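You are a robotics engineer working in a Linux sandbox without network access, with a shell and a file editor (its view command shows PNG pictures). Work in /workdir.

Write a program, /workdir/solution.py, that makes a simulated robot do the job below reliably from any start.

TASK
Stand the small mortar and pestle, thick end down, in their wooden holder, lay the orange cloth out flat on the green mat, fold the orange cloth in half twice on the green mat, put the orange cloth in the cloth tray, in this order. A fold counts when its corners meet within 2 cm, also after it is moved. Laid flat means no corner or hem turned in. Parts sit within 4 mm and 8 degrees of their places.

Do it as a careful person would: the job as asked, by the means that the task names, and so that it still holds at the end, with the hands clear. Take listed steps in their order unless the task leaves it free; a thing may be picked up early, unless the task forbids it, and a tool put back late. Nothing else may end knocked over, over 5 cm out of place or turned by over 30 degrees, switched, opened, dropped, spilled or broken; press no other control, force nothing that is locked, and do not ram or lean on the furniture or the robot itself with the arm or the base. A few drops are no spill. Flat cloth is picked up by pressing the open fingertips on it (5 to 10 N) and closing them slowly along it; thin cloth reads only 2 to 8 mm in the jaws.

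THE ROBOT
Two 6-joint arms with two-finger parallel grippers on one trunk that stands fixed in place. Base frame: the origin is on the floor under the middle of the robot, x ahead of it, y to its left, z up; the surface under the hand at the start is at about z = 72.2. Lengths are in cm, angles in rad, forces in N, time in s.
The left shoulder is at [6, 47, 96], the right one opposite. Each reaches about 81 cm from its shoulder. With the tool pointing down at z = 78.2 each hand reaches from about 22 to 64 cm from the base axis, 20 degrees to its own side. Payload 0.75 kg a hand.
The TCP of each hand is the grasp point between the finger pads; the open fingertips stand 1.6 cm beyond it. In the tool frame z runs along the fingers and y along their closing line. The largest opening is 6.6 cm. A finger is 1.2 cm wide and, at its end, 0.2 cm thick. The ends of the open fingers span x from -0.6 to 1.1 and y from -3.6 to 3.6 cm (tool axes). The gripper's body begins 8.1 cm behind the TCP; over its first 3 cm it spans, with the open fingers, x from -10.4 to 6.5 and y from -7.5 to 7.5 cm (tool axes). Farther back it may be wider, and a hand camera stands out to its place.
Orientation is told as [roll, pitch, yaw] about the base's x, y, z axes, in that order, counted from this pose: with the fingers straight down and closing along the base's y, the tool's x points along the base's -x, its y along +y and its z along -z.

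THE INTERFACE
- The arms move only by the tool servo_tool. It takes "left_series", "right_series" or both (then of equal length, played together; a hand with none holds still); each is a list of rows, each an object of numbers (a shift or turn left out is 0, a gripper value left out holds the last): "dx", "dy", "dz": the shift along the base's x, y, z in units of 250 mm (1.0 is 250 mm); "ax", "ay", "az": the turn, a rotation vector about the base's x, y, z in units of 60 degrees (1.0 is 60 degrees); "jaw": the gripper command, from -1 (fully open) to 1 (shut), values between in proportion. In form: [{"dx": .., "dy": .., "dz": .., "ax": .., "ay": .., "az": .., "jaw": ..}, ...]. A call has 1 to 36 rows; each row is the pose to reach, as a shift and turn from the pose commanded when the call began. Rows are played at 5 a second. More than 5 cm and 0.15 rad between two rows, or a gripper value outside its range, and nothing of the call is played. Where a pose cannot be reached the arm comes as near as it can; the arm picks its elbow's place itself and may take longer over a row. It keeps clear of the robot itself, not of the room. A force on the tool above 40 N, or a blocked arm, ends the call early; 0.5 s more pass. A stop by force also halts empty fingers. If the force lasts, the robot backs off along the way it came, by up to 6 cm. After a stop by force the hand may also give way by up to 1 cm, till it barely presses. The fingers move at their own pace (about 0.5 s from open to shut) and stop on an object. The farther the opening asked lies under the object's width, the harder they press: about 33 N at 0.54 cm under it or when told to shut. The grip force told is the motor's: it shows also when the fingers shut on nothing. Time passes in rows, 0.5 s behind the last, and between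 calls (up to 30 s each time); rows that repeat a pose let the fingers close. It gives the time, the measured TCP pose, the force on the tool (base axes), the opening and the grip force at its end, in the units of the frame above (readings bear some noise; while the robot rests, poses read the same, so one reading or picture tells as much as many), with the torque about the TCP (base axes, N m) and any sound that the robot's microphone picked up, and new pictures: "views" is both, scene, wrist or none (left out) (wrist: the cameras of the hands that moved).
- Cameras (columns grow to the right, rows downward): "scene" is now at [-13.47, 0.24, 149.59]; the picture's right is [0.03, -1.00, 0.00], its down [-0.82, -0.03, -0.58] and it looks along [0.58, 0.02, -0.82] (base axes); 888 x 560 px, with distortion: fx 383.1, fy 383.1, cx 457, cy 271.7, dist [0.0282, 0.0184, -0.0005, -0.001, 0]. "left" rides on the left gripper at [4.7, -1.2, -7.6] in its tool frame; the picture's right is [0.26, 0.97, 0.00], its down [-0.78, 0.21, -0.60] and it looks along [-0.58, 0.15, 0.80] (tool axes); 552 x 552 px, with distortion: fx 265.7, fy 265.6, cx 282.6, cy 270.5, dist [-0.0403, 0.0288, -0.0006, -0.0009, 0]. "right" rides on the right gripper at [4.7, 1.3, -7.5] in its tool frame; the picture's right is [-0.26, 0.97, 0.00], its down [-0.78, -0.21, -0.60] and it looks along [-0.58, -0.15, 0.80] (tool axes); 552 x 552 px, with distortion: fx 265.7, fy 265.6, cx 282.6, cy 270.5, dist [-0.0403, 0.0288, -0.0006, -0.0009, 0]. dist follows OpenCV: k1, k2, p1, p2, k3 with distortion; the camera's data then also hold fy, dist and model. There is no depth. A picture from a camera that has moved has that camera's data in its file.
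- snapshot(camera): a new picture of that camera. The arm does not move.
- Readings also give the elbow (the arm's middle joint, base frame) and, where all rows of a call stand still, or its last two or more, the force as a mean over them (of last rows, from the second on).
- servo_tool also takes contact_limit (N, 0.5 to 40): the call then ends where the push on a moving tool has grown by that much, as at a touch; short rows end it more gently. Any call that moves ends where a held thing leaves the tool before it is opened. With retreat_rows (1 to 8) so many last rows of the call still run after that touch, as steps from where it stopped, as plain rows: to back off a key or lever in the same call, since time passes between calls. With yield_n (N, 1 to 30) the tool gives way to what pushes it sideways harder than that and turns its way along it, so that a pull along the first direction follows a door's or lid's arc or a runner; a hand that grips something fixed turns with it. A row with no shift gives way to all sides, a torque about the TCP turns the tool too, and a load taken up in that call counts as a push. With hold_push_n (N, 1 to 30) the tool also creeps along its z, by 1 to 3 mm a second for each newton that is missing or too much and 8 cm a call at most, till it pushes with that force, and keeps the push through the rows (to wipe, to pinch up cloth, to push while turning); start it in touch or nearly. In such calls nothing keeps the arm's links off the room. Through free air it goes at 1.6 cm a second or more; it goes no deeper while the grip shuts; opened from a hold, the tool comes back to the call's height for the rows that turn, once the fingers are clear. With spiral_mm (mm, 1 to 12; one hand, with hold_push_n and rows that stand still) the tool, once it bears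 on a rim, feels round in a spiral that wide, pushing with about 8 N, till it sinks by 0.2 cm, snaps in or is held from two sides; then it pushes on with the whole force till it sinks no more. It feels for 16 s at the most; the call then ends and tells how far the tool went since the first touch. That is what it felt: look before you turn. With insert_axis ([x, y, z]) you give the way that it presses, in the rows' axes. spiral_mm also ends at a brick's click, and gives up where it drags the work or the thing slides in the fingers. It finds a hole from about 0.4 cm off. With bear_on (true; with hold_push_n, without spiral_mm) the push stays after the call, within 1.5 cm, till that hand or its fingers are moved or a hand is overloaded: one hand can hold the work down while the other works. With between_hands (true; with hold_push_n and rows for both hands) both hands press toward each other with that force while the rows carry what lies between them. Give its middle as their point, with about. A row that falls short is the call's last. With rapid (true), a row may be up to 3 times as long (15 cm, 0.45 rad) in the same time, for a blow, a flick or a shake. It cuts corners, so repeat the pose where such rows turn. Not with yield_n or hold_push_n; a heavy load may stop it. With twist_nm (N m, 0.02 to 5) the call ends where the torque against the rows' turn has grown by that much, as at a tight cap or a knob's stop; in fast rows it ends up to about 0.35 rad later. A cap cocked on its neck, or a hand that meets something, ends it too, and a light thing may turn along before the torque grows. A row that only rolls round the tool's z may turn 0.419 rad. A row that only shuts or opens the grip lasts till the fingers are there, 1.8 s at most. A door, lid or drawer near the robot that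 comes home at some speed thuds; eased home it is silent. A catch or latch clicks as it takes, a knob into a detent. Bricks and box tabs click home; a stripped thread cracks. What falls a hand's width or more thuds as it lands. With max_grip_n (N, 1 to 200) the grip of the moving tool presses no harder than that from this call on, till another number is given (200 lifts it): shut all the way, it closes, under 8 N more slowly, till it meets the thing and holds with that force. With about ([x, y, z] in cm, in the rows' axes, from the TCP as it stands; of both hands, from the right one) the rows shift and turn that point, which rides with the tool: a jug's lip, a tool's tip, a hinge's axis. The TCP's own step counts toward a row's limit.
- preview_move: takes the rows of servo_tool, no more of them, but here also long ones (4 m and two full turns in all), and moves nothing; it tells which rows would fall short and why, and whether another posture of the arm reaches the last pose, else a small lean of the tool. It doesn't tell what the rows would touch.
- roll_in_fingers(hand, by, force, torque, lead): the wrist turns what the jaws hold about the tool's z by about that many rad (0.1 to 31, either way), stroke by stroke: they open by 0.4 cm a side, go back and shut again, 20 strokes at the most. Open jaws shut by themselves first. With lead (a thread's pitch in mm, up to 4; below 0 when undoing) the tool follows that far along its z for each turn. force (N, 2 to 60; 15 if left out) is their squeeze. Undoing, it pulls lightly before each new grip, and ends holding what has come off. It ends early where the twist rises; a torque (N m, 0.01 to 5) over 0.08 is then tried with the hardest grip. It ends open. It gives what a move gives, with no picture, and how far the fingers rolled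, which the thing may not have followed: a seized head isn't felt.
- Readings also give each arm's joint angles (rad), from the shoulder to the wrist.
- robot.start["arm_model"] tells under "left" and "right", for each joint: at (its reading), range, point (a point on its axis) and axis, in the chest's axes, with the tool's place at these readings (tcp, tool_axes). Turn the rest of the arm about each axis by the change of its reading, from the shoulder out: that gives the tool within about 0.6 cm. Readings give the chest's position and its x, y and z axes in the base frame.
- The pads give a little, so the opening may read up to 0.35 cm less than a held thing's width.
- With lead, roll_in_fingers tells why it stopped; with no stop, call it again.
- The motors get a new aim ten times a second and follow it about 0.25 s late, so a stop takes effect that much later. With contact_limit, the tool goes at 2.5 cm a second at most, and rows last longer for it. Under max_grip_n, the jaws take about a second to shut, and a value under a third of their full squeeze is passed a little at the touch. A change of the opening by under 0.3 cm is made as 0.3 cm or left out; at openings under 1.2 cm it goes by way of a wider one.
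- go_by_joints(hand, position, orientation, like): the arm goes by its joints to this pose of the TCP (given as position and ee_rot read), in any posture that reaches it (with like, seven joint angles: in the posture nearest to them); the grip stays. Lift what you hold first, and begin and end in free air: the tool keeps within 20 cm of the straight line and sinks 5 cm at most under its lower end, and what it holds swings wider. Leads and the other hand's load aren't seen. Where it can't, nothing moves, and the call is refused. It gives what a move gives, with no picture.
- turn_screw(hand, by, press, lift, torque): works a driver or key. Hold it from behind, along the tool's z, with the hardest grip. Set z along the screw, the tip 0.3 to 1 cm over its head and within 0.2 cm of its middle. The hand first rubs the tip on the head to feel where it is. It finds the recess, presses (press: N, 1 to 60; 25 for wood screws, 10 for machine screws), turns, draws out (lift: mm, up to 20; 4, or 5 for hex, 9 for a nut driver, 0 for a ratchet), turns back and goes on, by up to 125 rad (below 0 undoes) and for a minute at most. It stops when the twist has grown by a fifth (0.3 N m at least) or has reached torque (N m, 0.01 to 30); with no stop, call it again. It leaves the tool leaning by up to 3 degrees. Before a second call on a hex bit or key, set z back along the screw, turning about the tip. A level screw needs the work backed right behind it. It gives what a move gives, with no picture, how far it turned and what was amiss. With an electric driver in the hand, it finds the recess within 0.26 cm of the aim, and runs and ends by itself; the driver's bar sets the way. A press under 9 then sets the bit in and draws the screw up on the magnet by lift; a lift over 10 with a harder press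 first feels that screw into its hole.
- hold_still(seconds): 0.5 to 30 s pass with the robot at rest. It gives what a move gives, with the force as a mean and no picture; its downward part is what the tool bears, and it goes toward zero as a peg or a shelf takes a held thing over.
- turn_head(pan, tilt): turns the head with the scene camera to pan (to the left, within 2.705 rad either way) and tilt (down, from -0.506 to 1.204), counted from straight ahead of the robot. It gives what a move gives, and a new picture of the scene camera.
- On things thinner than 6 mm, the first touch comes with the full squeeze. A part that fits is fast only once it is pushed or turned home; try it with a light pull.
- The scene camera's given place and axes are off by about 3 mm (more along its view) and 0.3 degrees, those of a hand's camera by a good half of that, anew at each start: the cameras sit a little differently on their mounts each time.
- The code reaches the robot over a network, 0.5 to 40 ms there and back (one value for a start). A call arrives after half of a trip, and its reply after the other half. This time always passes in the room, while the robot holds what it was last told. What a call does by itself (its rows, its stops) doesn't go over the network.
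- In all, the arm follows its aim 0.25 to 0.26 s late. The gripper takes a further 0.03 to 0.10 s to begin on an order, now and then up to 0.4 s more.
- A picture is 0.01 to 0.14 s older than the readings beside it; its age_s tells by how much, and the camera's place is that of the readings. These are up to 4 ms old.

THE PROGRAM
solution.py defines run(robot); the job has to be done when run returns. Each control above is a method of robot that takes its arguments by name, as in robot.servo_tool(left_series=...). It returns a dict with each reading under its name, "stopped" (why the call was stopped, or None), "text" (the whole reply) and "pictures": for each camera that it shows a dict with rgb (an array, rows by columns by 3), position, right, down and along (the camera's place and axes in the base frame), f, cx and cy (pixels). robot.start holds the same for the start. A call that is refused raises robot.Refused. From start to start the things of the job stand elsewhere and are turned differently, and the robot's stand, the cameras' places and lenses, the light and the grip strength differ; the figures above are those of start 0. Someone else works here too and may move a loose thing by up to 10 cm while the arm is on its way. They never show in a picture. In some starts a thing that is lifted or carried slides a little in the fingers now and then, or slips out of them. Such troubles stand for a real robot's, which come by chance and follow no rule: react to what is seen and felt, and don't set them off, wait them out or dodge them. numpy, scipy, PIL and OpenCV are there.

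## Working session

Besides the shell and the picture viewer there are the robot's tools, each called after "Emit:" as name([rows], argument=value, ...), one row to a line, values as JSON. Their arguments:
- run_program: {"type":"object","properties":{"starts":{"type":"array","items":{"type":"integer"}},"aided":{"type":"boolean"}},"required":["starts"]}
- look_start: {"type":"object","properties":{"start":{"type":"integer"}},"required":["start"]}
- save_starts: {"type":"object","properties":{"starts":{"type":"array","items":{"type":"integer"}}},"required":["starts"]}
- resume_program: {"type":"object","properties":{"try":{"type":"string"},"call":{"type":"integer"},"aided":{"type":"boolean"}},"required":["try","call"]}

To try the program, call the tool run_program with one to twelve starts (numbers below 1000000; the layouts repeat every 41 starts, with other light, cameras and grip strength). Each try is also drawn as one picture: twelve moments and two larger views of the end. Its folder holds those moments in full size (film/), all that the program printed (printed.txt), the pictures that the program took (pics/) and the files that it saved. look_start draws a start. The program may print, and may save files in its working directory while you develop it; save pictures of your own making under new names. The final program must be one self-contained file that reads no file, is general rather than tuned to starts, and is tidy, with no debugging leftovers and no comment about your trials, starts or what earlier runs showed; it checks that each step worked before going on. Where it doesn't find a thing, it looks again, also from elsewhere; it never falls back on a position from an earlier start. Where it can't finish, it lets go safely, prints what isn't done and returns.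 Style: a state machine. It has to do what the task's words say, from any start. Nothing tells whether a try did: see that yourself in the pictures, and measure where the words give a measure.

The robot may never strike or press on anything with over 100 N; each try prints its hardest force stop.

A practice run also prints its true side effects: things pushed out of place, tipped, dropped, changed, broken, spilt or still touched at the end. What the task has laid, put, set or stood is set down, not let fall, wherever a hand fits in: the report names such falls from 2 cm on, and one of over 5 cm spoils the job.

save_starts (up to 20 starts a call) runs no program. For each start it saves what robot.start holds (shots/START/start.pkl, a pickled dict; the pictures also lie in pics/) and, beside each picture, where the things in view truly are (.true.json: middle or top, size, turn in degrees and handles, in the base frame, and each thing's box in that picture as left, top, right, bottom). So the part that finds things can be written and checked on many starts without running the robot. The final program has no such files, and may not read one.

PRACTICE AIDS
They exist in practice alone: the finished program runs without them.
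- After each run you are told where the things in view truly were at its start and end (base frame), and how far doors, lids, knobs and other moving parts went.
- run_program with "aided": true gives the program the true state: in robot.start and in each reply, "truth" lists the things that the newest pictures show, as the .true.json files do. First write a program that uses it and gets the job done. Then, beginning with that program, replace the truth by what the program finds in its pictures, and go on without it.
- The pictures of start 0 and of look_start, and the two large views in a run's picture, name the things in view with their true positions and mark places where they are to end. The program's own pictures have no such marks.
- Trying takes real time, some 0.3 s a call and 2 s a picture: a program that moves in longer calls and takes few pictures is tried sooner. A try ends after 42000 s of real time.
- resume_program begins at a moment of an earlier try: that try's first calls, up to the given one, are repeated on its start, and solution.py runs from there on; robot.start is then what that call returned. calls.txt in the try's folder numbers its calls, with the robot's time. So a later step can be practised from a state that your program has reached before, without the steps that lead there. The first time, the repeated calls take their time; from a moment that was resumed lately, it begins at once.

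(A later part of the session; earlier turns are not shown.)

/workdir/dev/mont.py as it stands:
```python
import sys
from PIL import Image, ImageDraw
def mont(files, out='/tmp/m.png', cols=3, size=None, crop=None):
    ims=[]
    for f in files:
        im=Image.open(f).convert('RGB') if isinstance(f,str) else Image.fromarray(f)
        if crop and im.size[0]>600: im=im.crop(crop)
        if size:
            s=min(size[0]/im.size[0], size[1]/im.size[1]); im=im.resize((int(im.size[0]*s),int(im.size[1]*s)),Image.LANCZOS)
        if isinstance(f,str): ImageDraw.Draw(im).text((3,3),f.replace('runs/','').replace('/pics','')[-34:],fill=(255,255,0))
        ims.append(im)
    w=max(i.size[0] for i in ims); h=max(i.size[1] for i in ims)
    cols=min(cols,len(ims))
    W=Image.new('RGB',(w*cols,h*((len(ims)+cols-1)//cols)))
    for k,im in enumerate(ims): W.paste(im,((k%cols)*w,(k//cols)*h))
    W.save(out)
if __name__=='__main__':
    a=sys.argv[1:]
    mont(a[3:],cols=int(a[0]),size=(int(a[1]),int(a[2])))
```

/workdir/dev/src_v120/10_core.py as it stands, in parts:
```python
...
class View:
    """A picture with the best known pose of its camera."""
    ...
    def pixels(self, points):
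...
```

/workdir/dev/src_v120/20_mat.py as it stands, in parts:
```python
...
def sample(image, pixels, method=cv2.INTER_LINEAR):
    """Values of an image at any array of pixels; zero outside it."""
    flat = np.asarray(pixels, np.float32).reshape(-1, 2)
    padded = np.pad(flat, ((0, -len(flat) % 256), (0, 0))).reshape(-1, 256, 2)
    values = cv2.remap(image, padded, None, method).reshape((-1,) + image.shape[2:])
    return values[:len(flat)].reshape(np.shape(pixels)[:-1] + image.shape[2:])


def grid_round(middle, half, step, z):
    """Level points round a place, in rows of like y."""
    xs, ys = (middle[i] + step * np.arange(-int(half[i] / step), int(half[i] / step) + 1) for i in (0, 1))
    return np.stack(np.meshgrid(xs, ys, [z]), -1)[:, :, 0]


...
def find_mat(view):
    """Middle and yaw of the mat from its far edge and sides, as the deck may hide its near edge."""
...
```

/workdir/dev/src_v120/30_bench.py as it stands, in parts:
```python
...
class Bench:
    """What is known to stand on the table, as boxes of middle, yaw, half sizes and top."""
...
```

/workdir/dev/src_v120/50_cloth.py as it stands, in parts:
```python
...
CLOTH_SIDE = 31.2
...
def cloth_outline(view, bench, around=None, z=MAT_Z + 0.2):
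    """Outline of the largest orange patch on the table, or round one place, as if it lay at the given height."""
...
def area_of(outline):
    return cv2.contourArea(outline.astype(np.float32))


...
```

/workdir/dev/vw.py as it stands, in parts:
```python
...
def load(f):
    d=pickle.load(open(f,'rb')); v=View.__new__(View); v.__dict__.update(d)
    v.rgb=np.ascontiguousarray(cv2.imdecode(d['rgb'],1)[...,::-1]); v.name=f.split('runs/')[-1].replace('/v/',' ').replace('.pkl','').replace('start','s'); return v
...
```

View /workdir/runs/120_start273/film.png

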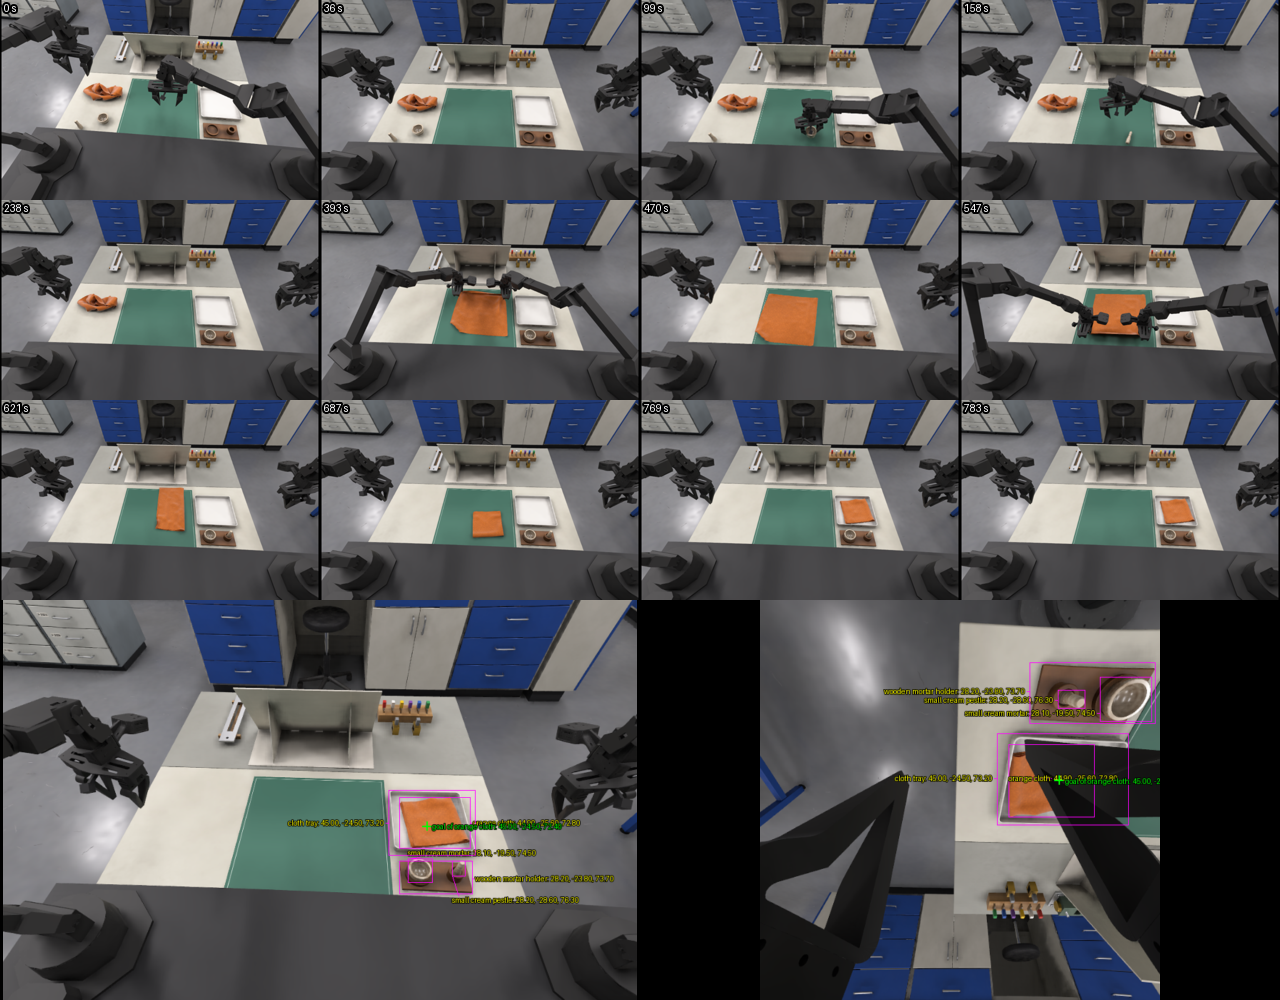

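```bash
cd /workdir && cat src/*.py > dev/sol.py; cat runs/120_start270/pics/$(ls runs/120_start270/pics | grep scene.json | tail -1); echo; sed -n 115,150p src/10_core.py; ls runs/120_start271/pics | wc -l; ls runs/120_start271/pics | grep scene.png | sort -n | tr '\n' ' ' | sed 's/_scene.png//g'; grep -v "servo_tool$\|snapshot$\|hold_still$\|preview_move$\|turn_head$" runs/120_*/calls.txt | head
```

```text
{"position": [-12.9, 0.4, 150.37], "right": [0.0511, -0.9987, 0.0], "down": [-0.7511, -0.0384, -0.6591], "along": [0.6582, 0.0336, -0.7521], "f": 391.9, "cx": 457.0, "cy": 271.7, "fy": 391.9, "dist": [0.0282, 0.0184, -0.0005, -0.001, 0], "model": "radial", "age_s": 0.024}
class View:
    """A picture with the best known pose of its camera."""

    def __init__(self, picture):
        self.rgb = np.ascontiguousarray(picture["rgb"])
        self.place = np.array(picture["position"], float)
        axes = np.column_stack([picture["right"], picture["down"], picture["along"]])
        self.axes = Rotation.from_matrix(axes).as_matrix()
        self.focal = np.array([picture["f"], picture.get("fy", picture["f"])], float)
        self.middle = np.array([picture["cx"], picture["cy"]], float)
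        self.distortion = np.array(picture.get("dist", np.zeros(5)), float)
        self.tool, self.cast = None, 0.0

    def rays(self, pixels):
        """Directions through pixels, in the camera's axes."""
        ideal = (np.asarray(pixels, float).reshape(-1, 1, 2) - self.middle) / self.focal
        flat = cv2.undistortPoints(ideal, np.eye(3), self.distortion).reshape(-1, 2)
        return np.column_stack([flat, np.ones(len(flat))])

    def on_plane(self, pixels, z):
        rays = self.rays(pixels) @ self.axes.T
        return self.place[:2] + rays[:, :2] * ((z - self.place[2]) / np.minimum(rays[:, 2], -1e-3))[:, None]

    def pixels(self, points):
        local = (np.asarray(points, float) - self.place) @ self.axes
        depth = np.maximum(local[..., 2], 1e-3)
        x, y = np.clip(local[..., 0] / depth, -3, 3), np.clip(local[..., 1] / depth, -3, 3)
        k1, k2, p1, p2, k3 = self.distortion
        r2 = x * x + y * y
        radial = 1 + r2 * (k1 + r2 * (k2 + r2 * k3))
        u = x * radial + 2 * p1 * x * y + p2 * (r2 + 2 * x * x)
        v = y * radial + p1 * (r2 + 2 * y * y) + 2 * p2 * x * y
        return np.stack([u, v], -1) * self.focal + self.middle

    def pixels_at(self, places, z):
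        return self.pixels(np.insert(places, 2, z, axis=-1))
688
000 002 003 033 034 035 059 060 061 232 248 265 271 277 283 289 299 308 320 344 350 360 366 372 378 384 394 402 413 428 454 467 473 499 519 531 547 553 559 570 576 582 588 597 608 619 633 660 673 679 705 720 732 748 754 769 775 781 791 797 806 814 825 839 862 874 880 896 897 903 911 916 917 922 938 960 968 982 988 994 1012 1018 1029 1035 1045 1051 1061 1074 1080 1091 1104 1119 1125 1131 1132 1138 1144 1153 1161 1172 1186 1211 1224 1230 1255 1270 1286 1301 1307 1313 1319 1329 1335 1344 1353 1364 1378 1405 1416 1422 1438 1439 1445 1453 1458 1459 
```

```bash
cd /workdir/dev && cat > steps.py <<'E'
# steps.py RUN: last flat state, strip, packet and tray of each clean try, from the program's own scene pictures
from vw import *
import json
def view(f):
    d=json.load(open(f[:-3]+'json')); d['rgb']=cv2.imread(f)[...,::-1]; return View(d)
ims=[]
for d in sorted(glob.glob(f'/workdir/runs/{sys.argv[1]}_*'),key=lambda d:int(d.split('start')[-1])):
    fs=sorted(glob.glob(d+'/pics/*_scene.png'),key=lambda f:int(os.path.basename(f).split('_')[0]))
    bench=Bench(find_mat(view(fs[2]))); bench.boxes['holder']=(bench.mat[:2]+(-13.5,-31.5),0,np.array([5,9]),75)
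    S=[]
    for f in fs[::-1]:
        v=view(f); o=cloth_outline(v,bench); a=0 if o is None else area_of(o)/CLOTH_SIDE**2
        S.append((a,v,os.path.basename(f)[:-10],o))
        if a>0.955: break
    S=S[::-1]
    strips=[s for s in S[2:] if 0.44<s[0]<0.56 and np.ptp(s[3][:,1])>28]
    packets=[s for s in S if 0.2<s[0]<0.3]
    for s,c,h in ((S[0],bench.mat[:2],22),(strips[-1],bench.mat[:2],22),(packets[1],packets[1][3].mean(0),12),(S[-1],bench.mat[:2]+(1,-32.5),17)):
        im=np.ascontiguousarray(sample(s[1].rgb,s[1].pixels(grid_round(c,(h,h),h/120,72.3))).transpose(1,0,2)[::-1,::-1])
        cv2.putText(im,f"{d.split('start')[-1]} #{s[2]} {s[0]:.2f}",(2,234),0,0.5,(255,255,0),1); ims.append(im)
mont(ims,cols=8,size=(240,240))
E
python3 steps.py 120
```

```text
(no output)
```

View /tmp/m.png

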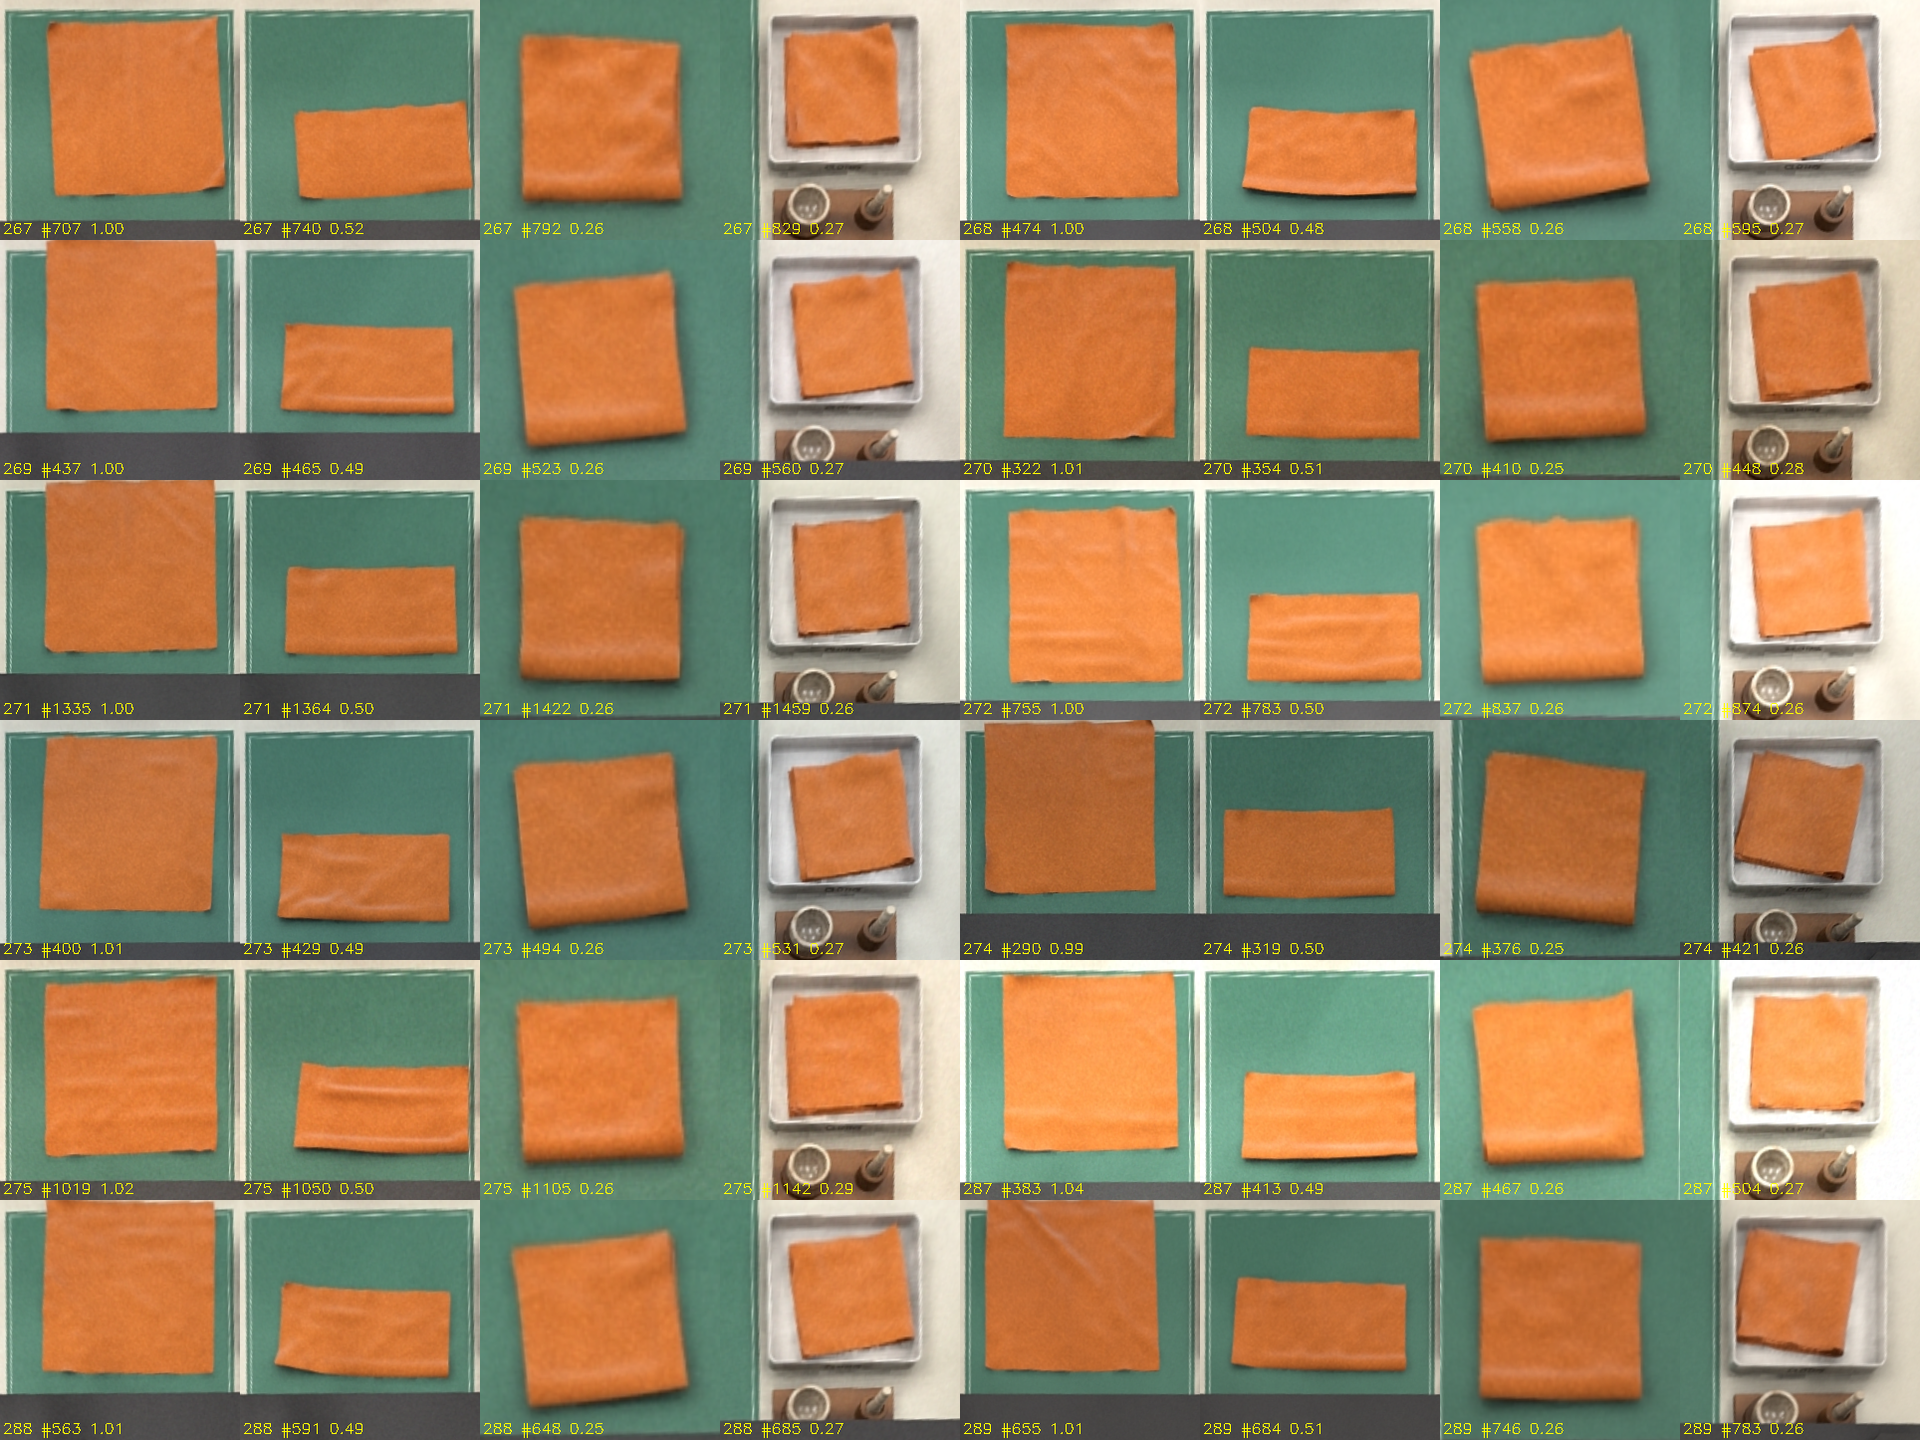

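```bash
cd /workdir && cat src/20_mat.py; sed -n 30,56p src/30_bench.py
```

```text
# ---------------------------------------------------------------- pictures

OUTLINE_STEP = 0.25


def disk(radius):
    return cv2.getStructuringElement(cv2.MORPH_ELLIPSE, (2 * radius + 1, 2 * radius + 1))


def sample(image, pixels, method=cv2.INTER_LINEAR):
    """Values of an image at any array of pixels; zero outside it."""
    flat = np.asarray(pixels, np.float32).reshape(-1, 2)
    padded = np.pad(flat, ((0, -len(flat) % 256), (0, 0))).reshape(-1, 256, 2)
    values = cv2.remap(image, padded, None, method).reshape((-1,) + image.shape[2:])
    return values[:len(flat)].reshape(np.shape(pixels)[:-1] + image.shape[2:])


def grid_round(middle, half, step, z):
    """Level points round a place, in rows of like y."""
    xs, ys = (middle[i] + step * np.arange(-int(half[i] / step), int(half[i] / step) + 1) for i in (0, 1))
    return np.stack(np.meshgrid(xs, ys, [z]), -1)[:, :, 0]


def channels(view, blur=0.8):
    return cv2.split(cv2.GaussianBlur(view.rgb.astype(np.float32), (0, 0), blur) + 4)


def outlines(mask, least_area):
    """Outer outlines of a mask's parts, the largest first."""
    found = cv2.findContours(mask.astype(np.uint8), cv2.RETR_EXTERNAL, cv2.CHAIN_APPROX_NONE)[0]
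    return [part[:, 0] for part in sorted(found, key=cv2.contourArea, reverse=True)
            if cv2.contourArea(part) > least_area]


def resampled(points, count=None):
    """A closed outline, counter-clockwise, in even steps."""
    points = np.vstack([points, points[:1]])
    if cv2.contourArea(points.astype(np.float32), True) < 0:
        points = points[::-1]
    run = np.r_[0, np.cumsum(norm(np.diff(points, axis=0)))]
    stations = np.linspace(0, run[-1], count or int(run[-1] / OUTLINE_STEP) + 1, endpoint=False)
    return np.column_stack([np.interp(stations, run, column) for column in points.T])


def fit_line(points):
    """A point on, and the direction of, the line that most of the points follow."""
    line = cv2.fitLine(np.asarray(points, np.float32), cv2.DIST_L1, 0, 0.001, 0.001).ravel().astype(float)
    return line[2:], line[:2]


def crossing(first, second):
    normals = left_of(np.array([first[1], second[1]]))
    return np.linalg.lstsq(normals, [normals[0] @ first[0], normals[1] @ second[0]], rcond=None)[0]


# ---------------------------------------------------------------- the mat, and calibration on it

MAT_NORMALS = np.array([[0, -1], [1, 0], [0, 1], [-1, 0]], float)


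def green_mask(view):
    red, green, blue = channels(view)
    mask = ((green > 1.2 * red) & (green > 0.93 * blue) & (green > 35)).astype(np.uint8)
    return cv2.morphologyEx(cv2.morphologyEx(mask, cv2.MORPH_CLOSE, disk(5)), cv2.MORPH_OPEN, disk(4))


def find_mat(view):
    """Middle and yaw of the mat from its far edge and sides, as the deck may hide its near edge."""
    for outline in outlines(green_mask(view), 3000):
        points = view.on_plane(outline, MAT_Z)
        yaw = wrap(np.radians(cv2.minAreaRect(points.astype(np.float32))[2]), np.pi / 2)
        ahead, across = points @ heading(yaw), points @ left_of(heading(yaw))
        if abs(np.ptp(across) - 2 * MAT_HALF[1]) < 3 and 25 < np.ptp(ahead) < 2 * MAT_HALF[0] + 3:
            middle = (ahead.max() - MAT_HALF[0]) * heading(yaw)
            return np.r_[middle + (across.max() + across.min()) / 2 * left_of(heading(yaw)), yaw]
    return None


def mat_corners(mat, inset):
    local = (MAT_HALF - inset) * np.array([[-1, -1], [1, -1], [1, 1], [-1, 1]])
    return mat[:2] + local @ turn([0, 0, mat[2]])[:2, :2].T


def line_peak(offsets, profile, scale):
    """Where the white line lies in a brightness profile across the mat's edge; scale is pixels per cm."""
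    ground = np.interp(-1.3 * scale - 3, offsets, profile)
    if ground < 25 or profile[offsets > 3].min() < 1.2 * ground:
        return None
    for i in np.nonzero((offsets > -1.3 * scale - 2) & (offsets < -0.6 * scale + 2))[0]:
        top = profile[i]
        if profile[i - 1] < top >= profile[i + 1] and top > 1.12 * ground:
            dip = profile[i:i + int(4 * scale)].min()
            if top - dip > 0.35 * (top - ground):
                weights = profile - (top + max(ground, dip)) / 2
                run = np.cumsum(weights <= 0)
                return np.average(offsets, weights=np.where(run == run[i], np.maximum(weights, 0), 0))
    return None


def mat_lines(view, mat):
    """The white border lines in a picture: for each side seen, its number and two rays onto it."""
    grey = sum(channels(view, 0.5)) / 3
    offsets = np.arange(-26, 7.01, 0.25)
    marks = [[] for _ in MAT_NORMALS]
    for outline in outlines(green_mask(view), 600):
        points = gaussian_filter1d(outline.astype(float), 3, axis=0, mode="wrap")
        along = unit(np.roll(points, -4, 0) - np.roll(points, 4, 0))[::4]
        points, out = points[::4], left_of(along)
        here = view.on_plane(points, MAT_Z)
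        normal = left_of(unit(view.on_plane(points + along, MAT_Z) - here))
        pitch = ((view.on_plane(points + out, MAT_Z) - here) * normal).sum(1)
        facing = normal * np.sign(pitch)[:, None] @ turn([0, 0, mat[2]])[:2, :2] @ MAT_NORMALS.T
        profiles = np.mean([sample(grey, (points + k * along)[:, None] + out[:, None] * offsets[:, None],
                                   cv2.INTER_CUBIC) for k in range(-2, 3)], 0)
        for i in np.nonzero((facing.max(1) > 0.93) & (np.abs(pitch) > 1 / 18) & (np.abs(pitch) < 1 / 2.2))[0]:
            offset = line_peak(offsets, profiles[i], 1 / abs(pitch[i]))
            if offset is not None:
                marks[facing[i].argmax()].append(points[i] + offset * out[i])
    lines = []
    for side, pixels in enumerate(marks):
        if len(pixels) >= 8:
            flat = view.rays(pixels)[:, :2] * view.focal[0]
            origin, way = fit_line(flat)
            spread = ((flat - origin) @ way)[np.abs((flat - origin) @ left_of(way)) < 0.6]
            if len(spread) >= max(8, 0.6 * len(pixels)):
                ends = origin + np.percentile(spread, [10, 90])[:, None] * way
                lines.append((side, np.column_stack([ends, [view.focal[0]] * 2])))
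    return lines


def fingertip_corners(brightness, outline):
    """Snaps a finger's predicted outline to the picture and returns the two corners of its tip."""
    for reach in (12, 5, 3):
        offsets = np.arange(-reach, reach + 0.01, 0.25)
        lines = []
        for start, end in zip(outline, outline[1:]):
            way = unit(end - start)
            out = left_of(way) * np.sign(left_of(way) @ (start + end - 2 * outline.mean(0)))
            points = start + np.linspace(0.25, 0.75, 9)[:, None] * (end - start)
            profiles = sample(brightness, points[:, None] + out * offsets[:, None], cv2.INTER_CUBIC)
            edge = offsets[np.gradient(np.log(profiles + 20), axis=1).argmax(1)]
            lines.append((start + np.median(edge) * out, way) if reach > 5 else fit_line(points + out * edge[:, None]))
        corners = np.array([crossing(lines[0], lines[1]), crossing(lines[1], lines[2])])
        outline = outline + (corners - outline[1:3])[[0, 0, 1, 1]]
    return outline[1:3]


def table_tints(view, mat):
    """How much redder than green the bare table looks, where it is neither dark nor overexposed."""
    red, green, _ = channels(view, 1.0)
    table = grid_round(mat, TABLE_HALF, 1.0, TABLE_Z)
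    bare = view.pixels(table[np.abs(table[..., 1] - mat[1]) > MAT_HALF[1] + 2])
    tints = sample(np.log(red / green), bare)
    return tints[(np.abs(sample(green, bare) - 175) < 70) & (np.abs(tints) < 0.17)]


class Calibration:
    """Fits both arms' faults, their cameras' colour casts and the mat's pose to what hand pictures show."""

    def __init__(self, rig, mat):
        self.rig = rig
        self.mat = self.first_mat = mat
        self.sightings = []
        self.fingertips = {hand: [] for hand in HANDS}
        self.tints = {hand: [0.0] for hand in HANDS}

    def add(self, hand, view):
        """Notes the mat's lines, the fingertips and the table's tint in a picture just taken."""
        arm = self.rig.arms[hand]
        lines = mat_lines(view, self.mat)
        if lines:
            self.sightings.append((hand, arm.joints, lines))
        if arm.width > FULL_OPENING - 0.05:
            place, axes = view.tool
            brightness = np.max(channels(view), 0)
            corners = [fingertip_corners(brightness, view.pixels(place + FINGER_OUTLINE * (1, side, 1) @ axes.T))
                       for side in (1, -1)]
            self.fingertips[hand].append(view.rays(np.vstack(corners)) * view.focal[0])
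        self.tints[hand].extend(table_tints(view, self.mat))

    def unpack(self, values):
        faults = dict(zip(HANDS, values[3:].reshape(2, -1) * Arm.FAULT_SPREAD))
        return self.first_mat + values[:3] * (0.8, 0.8, 0.01), faults

    def misses(self, values):
        """Pixels between what the pictures show and what these values predict."""
        mat, faults = self.unpack(values)
        corners = np.column_stack([mat_corners(mat, MAT_LINE_INSET), [MAT_Z] * 4])
        misses = []
        for hand, joints, lines in self.sightings:
            place, axes = self.rig.arms[hand].camera(joints, faults[hand])
            planes = np.cross(corners - place, np.roll(corners, -1, 0) - place) @ axes
            misses += [rays @ planes[side] / norm(planes[side, :2]) for side, rays in lines]
        tips = np.vstack([FINGER_OUTLINE[1:3], FINGER_OUTLINE[1:3] * (1, -1, 1)])
        for hand, seen in self.fingertips.items():
            if seen:
                mount, rays = self.rig.arms[hand].mount, np.median(seen, 0)
                local = (tips - mount[0] - faults[hand][13:16]) @ turn(faults[hand][16:19]) @ mount[1]
                misses.append((local[:, :2] / local[:, 2:] * rays[:, 2:] - rays[:, :2]).ravel() / 2)
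        return np.concatenate(misses)

    def fit(self):
        """Updates the arms and the mat; returns the typical miss in pixels."""
        def residuals(values):
            misses = self.misses(values) / 0.5
            return np.r_[misses / (1 + (misses / 2) ** 2) ** 0.25, values]

        start = np.r_[(self.mat - self.first_mat) / (0.8, 0.8, 0.01),
                      np.ravel([self.rig.arms[hand].faults / Arm.FAULT_SPREAD for hand in HANDS])]
        values = least_squares(residuals, start, max_nfev=20, ftol=1e-3).x
        self.mat, faults = self.unpack(values)
        for hand in HANDS:
            self.rig.arms[hand].faults, self.rig.arms[hand].cast = faults[hand], np.median(self.tints[hand])
        self.rig.scene_shift = np.r_[self.mat[:2] - self.first_mat[:2], 0]
        return np.percentile(np.abs(self.misses(values)), 80)


            return np.full(np.shape(xy)[:-1], np.inf)
        middle, yaw, half, _ = self.boxes[name]
        return (np.abs(turned(np.asarray(xy)[..., :2] - middle, -yaw)) - half).max(-1)

    def covers(self, name, xy, margin):
        return self.gap(name, xy) < margin

    def floor(self, xy):
        """The height at which things stand in these places."""
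        height = np.where(self.covers("mat", xy, 0), MAT_Z, TABLE_Z)
        for name, level in (("holder", HOLDER_FLOOR), ("tray", TRAY_FLOOR)):
            height = np.where(self.covers(name, xy, 0), level, height)
        return height

    def seat(self, piece):
        """Where the foot of a piece stands in the holder."""
        middle, yaw = self.boxes["holder"][:2]
        return np.r_[middle + piece.seat_offset * heading(yaw), HOLDER_FLOOR]

    def circle_at(self, piece):
        """The circle that shows at a piece's seat."""
        return piece.top_circle if piece in self.seated else piece.seat_circle

    def seat_seen(self, piece, xy):
        middle, *rest = self.boxes["holder"]
        self.boxes["holder"] = (middle + xy - self.seat(piece)[:2], *rest)
```

```bash
cd /workdir && cat src/40_pieces.py; sed -n 1,60p src/45_stand.py
```

```text
# ---------------------------------------------------------------- seeing the holder, the tray and the stone pieces

CIRCLE = heading(np.linspace(0, 2 * np.pi, 120, endpoint=False))
HOLDER_HALF = np.array([8.5, 4.0])
HOLDER_FLOOR = 72.8
HOLDER_TOP = 75.4
TRAY_HALF = np.array([10.05, 10.3])
TRAY_FLOOR = 72.4
TRAY_RIM = 74.5


class Piece:
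    """A turned stone piece: its radii by height, the circle on its top, where it is held, and its seat."""

    def __init__(self, name, profile, top_circle, held_at, bite, seat_offset, seat_circle):
        self.name, self.top_circle, self.held_at, self.bite = name, top_circle, held_at, bite
        self.seat_offset, self.seat_circle = seat_offset, seat_circle
        self.heights, self.radii = np.array(profile).T
        self.height, self.radius = self.heights.max(), self.radii.max()
        self.width = 2 * np.interp(held_at, self.heights, self.radii)
        self.opening = min(self.width + 2.6, FULL_OPENING)

    def box(self, foot, axis):
        reach, top = axis[:2] * self.height / 2, (foot + self.surface(axis))[:, 2].max()
        return foot[:2] + reach, bearing(axis), (norm(reach) + self.radius, self.radius), top

    def surface(self, axis, share=1.0, around=24):
        """Points on the piece with its foot at the origin."""
        side = unit(np.cross(axis, UP + (0.01, 0, 0)))
        ring = CIRCLE[::len(CIRCLE) // around] @ [side, np.cross(axis, side)]
        return (self.heights[:, None, None] * axis + share * self.radii[:, None, None] * ring).reshape(-1, 3)


# A circle is a radius and a height; it is darker inside than outside, or brighter if the radius is below zero.
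MORTAR = Piece("mortar", [(0.1, 2.25), (1.3, 2.3), (1.9, 2.65), (3.3, 2.8)], top_circle=(2.28, 3.3),
               held_at=2.6, bite=1.25, seat_offset=4.1, seat_circle=(2.47, 1.03))
PESTLE = Piece("pestle", [(0.1, 0.75), (0.6, 0.97), (2.2, 1.0), (3.6, 0.8), (5.2, 0.65), (6.6, 0.72), (7, 0.52)],
               top_circle=(-0.55, 7.0), held_at=5.4, bite=1.8, seat_offset=-4.8, seat_circle=(1.07, 2.37))
PIECES = (MORTAR, PESTLE)
LYING = list(np.column_stack([CIRCLE[::10], np.zeros(12)]))


def widened_plan(view, brightness, grid, by):
    """A picture's brightness on a level grid and so far round it."""
    margin = int(by / (grid[0, 1, 0] - grid[0, 0, 0])) + 2
    wider = np.pad(grid, ((margin, margin), (margin, margin), (0, 0)), "reflect", reflect_type="odd")
    return cv2.GaussianBlur(sample(np.log(brightness), view.pixels(wider)), (0, 0), 0.8)


def outline_scores(plan, grid, outline, weights):
    """How well an outline fits a widened plan, with its middle at each point of the grid."""
    step, margin = grid[0, 1, 0] - grid[0, 0, 0], (len(plan) - len(grid)) // 2
    kernel = np.zeros((2 * margin + 1,) * 2 + plan.shape[2:], np.float32)
    columns, rows = np.round(outline / step).astype(int).T + margin
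    np.add.at(kernel, (rows, columns), weights / len(outline))
    return cv2.matchTemplate(plan, kernel, cv2.TM_CCORR)


def circle_scores(view, grid, circle, slope=(0.0, 0.0)):
    radius, height = circle
    sight = grid.mean((0, 1)) + height * UP - view.place
    outline = radius * (CIRCLE - np.outer(CIRCLE @ slope, sight[:2] / sight[2] + np.divide(slope, 2)))
    plan = widened_plan(view, sum(channels(view, 0.6)), grid + height * UP, np.abs(outline).max())
    rise = np.stack(np.gradient(plan)[::-1], -1)
    return outline_scores(rise / np.hypot(norm(rise), 0.025)[..., None], grid, outline, CIRCLE)


def best_of(grid, scores):
    best = np.unravel_index(scores.argmax(), scores.shape)
    return scores[best], grid[best][:2]


def find_circle(view, near, reach, circle, slope=(0.0, 0.0)):
    """Score and middle of a circle above a point or near it."""
    grid = grid_round(near, (reach, reach), 0.04, near[2])
    return best_of(grid, circle_scores(view, grid, circle, slope))


def find_holder(view, bench):
    """The holder's box, from its empty socket and from its ring or the mortar in it."""
    grid = grid_round(bench.mat[:2] - (0, 28), (22, 26), 0.125, HOLDER_FLOOR)
    red, green, _ = channels(view, 2.0)
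    sockets, rings = (circle_scores(view, grid, circle)
                      * (sample(red / green, view.pixels(grid + circle[1] * UP)) > 1.12)
                      for circle in (PESTLE.seat_circle, MORTAR.seat_circle))
    rings = np.maximum(rings, circle_scores(view, grid, MORTAR.top_circle) * (MORTAR in bench.seated))
    socket_score, socket = best_of(grid, sockets)
    spaced = np.abs(norm(grid[..., :2] - socket) - MORTAR.seat_offset + PESTLE.seat_offset) < 0.4
    ring_score, ring = best_of(grid, rings * spaced)
    if min(socket_score, ring_score) < 0.35:
        return None
    return socket - PESTLE.seat_offset * unit(ring - socket), bearing(ring - socket), HOLDER_HALF, HOLDER_TOP


def find_tray(view, bench):
    """The tray's box, from the shade along its near and far wall; the cloth is pale in red light."""
    grid = grid_round(bench.mat[:2] - (0, 36), (15, 21), 0.25, (TRAY_RIM + TRAY_FLOOR) / 2)
    plan = widened_plan(view, channels(view, 0.6)[0], grid, 1.1 * norm(TRAY_HALF))
    bands = np.tanh(cv2.morphologyEx(plan, cv2.MORPH_BLACKHAT, disk(6)) / 0.3)
    along = np.linspace(-1.15, 1.15, 90)
    walls = [np.insert(along[:, None], 0, ahead, 1) * TRAY_HALF for ahead in (-0.97, 0.97)]
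    fits = []
    for yaw in np.linspace(-0.56, 0.56, 57):
        sides = [outline_scores(bands, grid, turned(wall, yaw), np.sign(1 - np.abs(along))) for wall in walls]
        fits.append((*best_of(grid, np.sqrt(np.abs(np.prod(sides, 0)))), yaw))
    score, middle, yaw = max(fits, key=lambda fit: fit[0])
    return (middle, yaw, TRAY_HALF, TRAY_RIM) if score > 0.38 else None


def clear_of_fingers(view):
    """The part of a hand's picture that its open fingers leave free."""
    free = np.ones(view.rgb.shape[:2], np.uint8)
    place, axes = view.tool
    for side in (1, -1):
        outline = view.pixels(place + FINGER_OUTLINE * (1, side, 1) @ axes.T)
        outline[[0, 3]] += 2000 * unit(outline[[0, 3]] - outline[[1, 2]])
        outline[[0, 3]] += 0.2 * (outline[[0, 3]] - outline[[3, 0]])
        cv2.fillConvexPoly(free, outline.astype(np.int32), 0)
    return cv2.erode(free, disk(8))


def plan_of(view, z):
    """Where each pixel's ray comes to a height."""
    height, width = view.rgb.shape[:2]
    pixels = np.stack(np.mgrid[1.5:height:4, 1.5:width:4][::-1], -1)
    return cv2.resize(view.on_plane(pixels, z).reshape(pixels.shape), (width, height))


def stone_map(view, bench):
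    """Two values for each pixel of a hand's picture: whether it shows cream stone, and how much it tells."""
    red, green, _ = channels(view, 1.0)
    tint = np.log(red / green) - view.cast
    on_mat = bench.covers("mat", plan_of(view, MAT_Z), -1.2)
    past_deck = np.minimum(*(plan_of(view, z)[..., 0] for z in (DECK_UNDERSIDE, DECK_Z))) > DECK_X - 0.3
    cream = tint / np.interp(green, (100, 160, 250), (0.1, 0.07, 0.025))
    stone = np.where(on_mat, np.interp(tint, (-0.22, -0.05), (0, 1)), np.interp(cream, (0.3, 0.7), (0, 1)))
    stone *= np.interp(tint, (0.15, 0.21), (1, 0))
    telling = np.interp(np.maximum(red, green), (40, 60), (0, 1)) * clear_of_fingers(view) * past_deck
    stone = cv2.morphologyEx((stone * telling).astype(np.float32), cv2.MORPH_OPEN, disk(2))
    return np.dstack([stone, telling]).astype(np.float32)


def silhouette(view, points):
    return cv2.convexHull(np.clip(view.pixels(points), -2000, 2000).astype(np.float32))[:, 0]


def stone_score(sights, piece, foot, axis):
    """How much more stone the pictures show just inside a piece's outline than just outside it."""
    points, sums = foot + piece.surface(axis), 0
    for view, stone in sights:
        outline = resampled(silhouette(view, points), count=48)
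        out = left_of(unit(np.roll(outline, 1, 0) - np.roll(outline, -1, 0))) * view.focal[0] / norm(foot - view.place)
        offsets = np.array([-0.6, -0.35, -0.15, 0.15, 0.35, 0.6])
        sums = sums + sample(stone, outline + offsets[:, None, None] * out).reshape(2, -1, 2).mean(1)
    inside, outside = sums[:, 0] / np.maximum(sums[:, 1], 0.5 + 0.2 * len(sights))
    return inside - outside


def fit_piece(sights, piece, foot, axis, freedoms):
    """Score, foot and axis of the piece, moved till it fits the pictures best.

    The freedoms count off: shifts along x and y, a turn on the level, a shift in height, and a tilt.
    """
    def placed(values):
        x, y, swing, z, tilt = np.pad(values, (0, 5 - len(values)))
        across = np.r_[left_of(heading(bearing(axis))), 0]
        new_axis = unit(axis + (swing * across + tilt * np.cross(across, axis)) / 3)
        return foot + (x, y, z) + (axis - new_axis) * piece.height / 2, new_axis

    simplex = np.vstack([np.zeros(freedoms), 0.2 * freedoms * np.eye(freedoms)])
    fit = minimize(lambda values: -stone_score(sights, piece, *placed(values)), simplex[0], method="Nelder-Mead",
                   options={"initial_simplex": simplex, "xatol": 0.02, "fatol": 0.002, "maxfev": 45 * freedoms})
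    return -fit.fun, *placed(fit.x)


def seek_piece(sights, bench, piece, near, axes, freedoms, lift=0.0):
    """Score, foot and axis of the best fit round a place."""
    grid, guesses = grid_round(near, (13, 18), 0.5, 0.0), []
    grid[..., 2] = bench.floor(grid) + lift
    for axis in axes:
        feet = grid + (1 - abs(axis[2])) * piece.radius * UP
        points = feet[:, :, None] + piece.surface(axis, 0.7, 4)
        sums = sum(sample(stone, view.pixels(points)).mean(2) for view, stone in sights)
        scores = cv2.GaussianBlur(sums[..., 0] / (sums[..., 1] + 0.2 * len(sights)), (0, 0), 0.6)
        peaks = (scores >= cv2.dilate(scores, disk(3))) & (scores > 0.25) & (grid[..., 0] > DECK_X - 2)
        guesses += [(score, foot, axis) for score, foot in zip(scores[peaks], feet[peaks])]
    guesses.sort(key=lambda guess: -guess[0])
    fits = [fit_piece(sights, piece, foot, axis, freedoms) for _, foot, axis in guesses[:4 + len(axes) // 2]]
    return max(fits, key=lambda fit: fit[0], default=(0.0, None, None))


def bowl_near(views, foot):
    """Where the mortar stands if the pictures agree on the rim of its bowl near a place, or None."""
    scores, middles = zip(*(find_circle(view, foot, 1.0, MORTAR.top_circle) for view in views))
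    if min(scores) < 0.6 or norm(middles[0] - middles[-1]) > 0.4:
        return None
    return np.r_[np.mean(middles, 0), foot[2]]


def spot_pieces(views, bench, near, least_score):
    """Foot and axis of each piece that hand pictures show round a place: standing, lying, or leaning on something."""
    sights, found = [(view, stone_map(view, bench)) for view in views], {}
    for piece, fallen in ((MORTAR, [UP]), (PESTLE, LYING)):
        best = seek_piece(sights, bench, piece, near, [UP], 2)
        if piece is MORTAR and 0.15 < best[0] < 0.7:
            foot = bowl_near(views, best[1])
            best = best if foot is None else (0.8, foot, UP)
        for freedoms, lift in ((3, 0.0), (5, 1.0)):
            if best[0] < 0.7:
                other = seek_piece(sights, bench, piece, near, fallen, freedoms, lift)
                best = other if other[0] > max(best[0] + 0.15, least_score + 0.08) and other[1][2] > TABLE_Z else best
        score, foot, axis = best
        if score > least_score:
            found[piece] = foot, axis
            for view, stone in sights:
                cv2.fillConvexPoly(stone, silhouette(view, foot + piece.surface(axis, 1.1)).astype(np.int32), 0)
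    return found


def still_there(view, bench, piece, foot, axis):
    """Whether a last picture from close by shows a piece in its place."""
    score, seen, _ = fit_piece([(view, stone_map(view, bench))], piece, foot, axis, 2)
    bowl = bowl_near([view], foot) if piece is MORTAR else None
    if bowl is not None:
        score, seen = 1.0, bowl
    return score > 0.25 and norm(seen - foot) < 1.4 - 0.8 * axis[2]


def seated_at(views, bench, piece):
    """Where pictures from two sides show the piece level and as deep as its seat lets it go; None if they don't."""
    def fits(slope):
        return zip(*(find_circle(view, bench.seat(piece), 1.4, piece.top_circle, slope) for view in views))

    scores, middles = fits((0.0, 0.0))
    tilted = piece is MORTAR and any(sum(next(fits(0.25 * way))) > sum(scores) for way in CIRCLE[::15])
    if tilted or min(scores) < 0.65 or norm(middles[0] - middles[1]) > 0.3:
        return None
    return np.mean(middles, 0)


# ---------------------------------------------------------------- handling the stone pieces

LOOKOUT_Z = 87.0
RELAY = np.array([28.0, 0.0, MAT_Z])
CANTS = sorted(0.15 * np.arange(-15, 16), key=abs)


def lookout(hand, place, aside=0.0):
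    return pose((max(place[0] + 1.5, DECK_X + 6.5), place[1] + aside), LOOKOUT_Z, -0.26 * SIDE[hand])


def views_round(rig, place):
    """Pictures of a place from either side of it."""
    hand = "left" if place[1] > 4 else "right"
    withdraw(rig, [OTHER[hand]])
    views = []
    for aside in np.copysign(6, rig.arms[hand].goal[1] - place[1]) * np.array([1, -1]):
        now = rig.arms[hand].goal
        travel(rig, {hand: [raised(now, max(0, LOOKOUT_Z - 3 - now[2])), lookout(hand, place, aside)]},
               openings={hand: FULL_OPENING})
        views.append(rig.look(hand))
    return views


def best_hold(rig, bench, hand, piece, foot, axis, cant):
    """The pose with the most room in which the fingers hold a piece at an angle to its axis, or None."""
    usual = -0.26 * SIDE[hand]
    tilt = np.arccos(axis[2])
    if tilt < 0.15:
        ways = [(usual + turn_by, cant) for turn_by in np.linspace(-1.8, 1.8, 19)]
    else:
        ways = [(usual + wrap(bearing(-way * axis) - usual), cant + way * tilt) for way in (1, -1)]
    middle = foot + piece.held_at * axis
    bite = np.interp(abs(cant), (0, 0.7), (piece.bite, 0.5))

    def crowding(way):
        fingers = middle[:2] + np.outer((1, -1), left_of(heading(way[0]))) * piece.opening / 2
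        gap = min(bench.gap(name, fingers).min() for name in ("cloth", "mortar", "pestle") if name != piece.name)
        return abs(way[0] - usual) - min(gap, 3.0)

    for yaw, pitch in sorted(ways, key=crowding):
        hold = backed_off(pose(middle, middle[2], yaw, pitch * heading(yaw)), -bite)
        if (abs(pitch) < 1.2 and bench.has_room(hold, piece.opening, ("cloth", "holder", "tray", piece.name))
                and all(rig.arms[hand].can_take(raised(hold, by)) for by in (0, 6))):
            return hold
    return None


def way_over(bench, piece, start, end, hanging):
    """Poses from above one pose to above another for a piece that hangs so far, as low as things allow."""
    path = np.linspace(start, end, int(norm((end - start)[:2]) / 2.5) + 2)
    path[:, 2] = bench.skyline(path, 6.5, piece.name) + hanging + 2.2
    return path


def plan_transfer(rig, bench, hand, piece, source, target):
    """The hand's poses for picking a piece up and for putting it down, or None."""
    for cant in CANTS:
        ends = [best_hold(rig, bench, hand, piece, *place, cant) for place in (source, target)]
        if any(end is None for end in ends):
```

```bash
cd /workdir && cmp solution.py dev/solution_v120.py && echo same; df -h /workdir | tail -1
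```

```text
same
/dev/vda        252G  8.7G   73G  11% /
```

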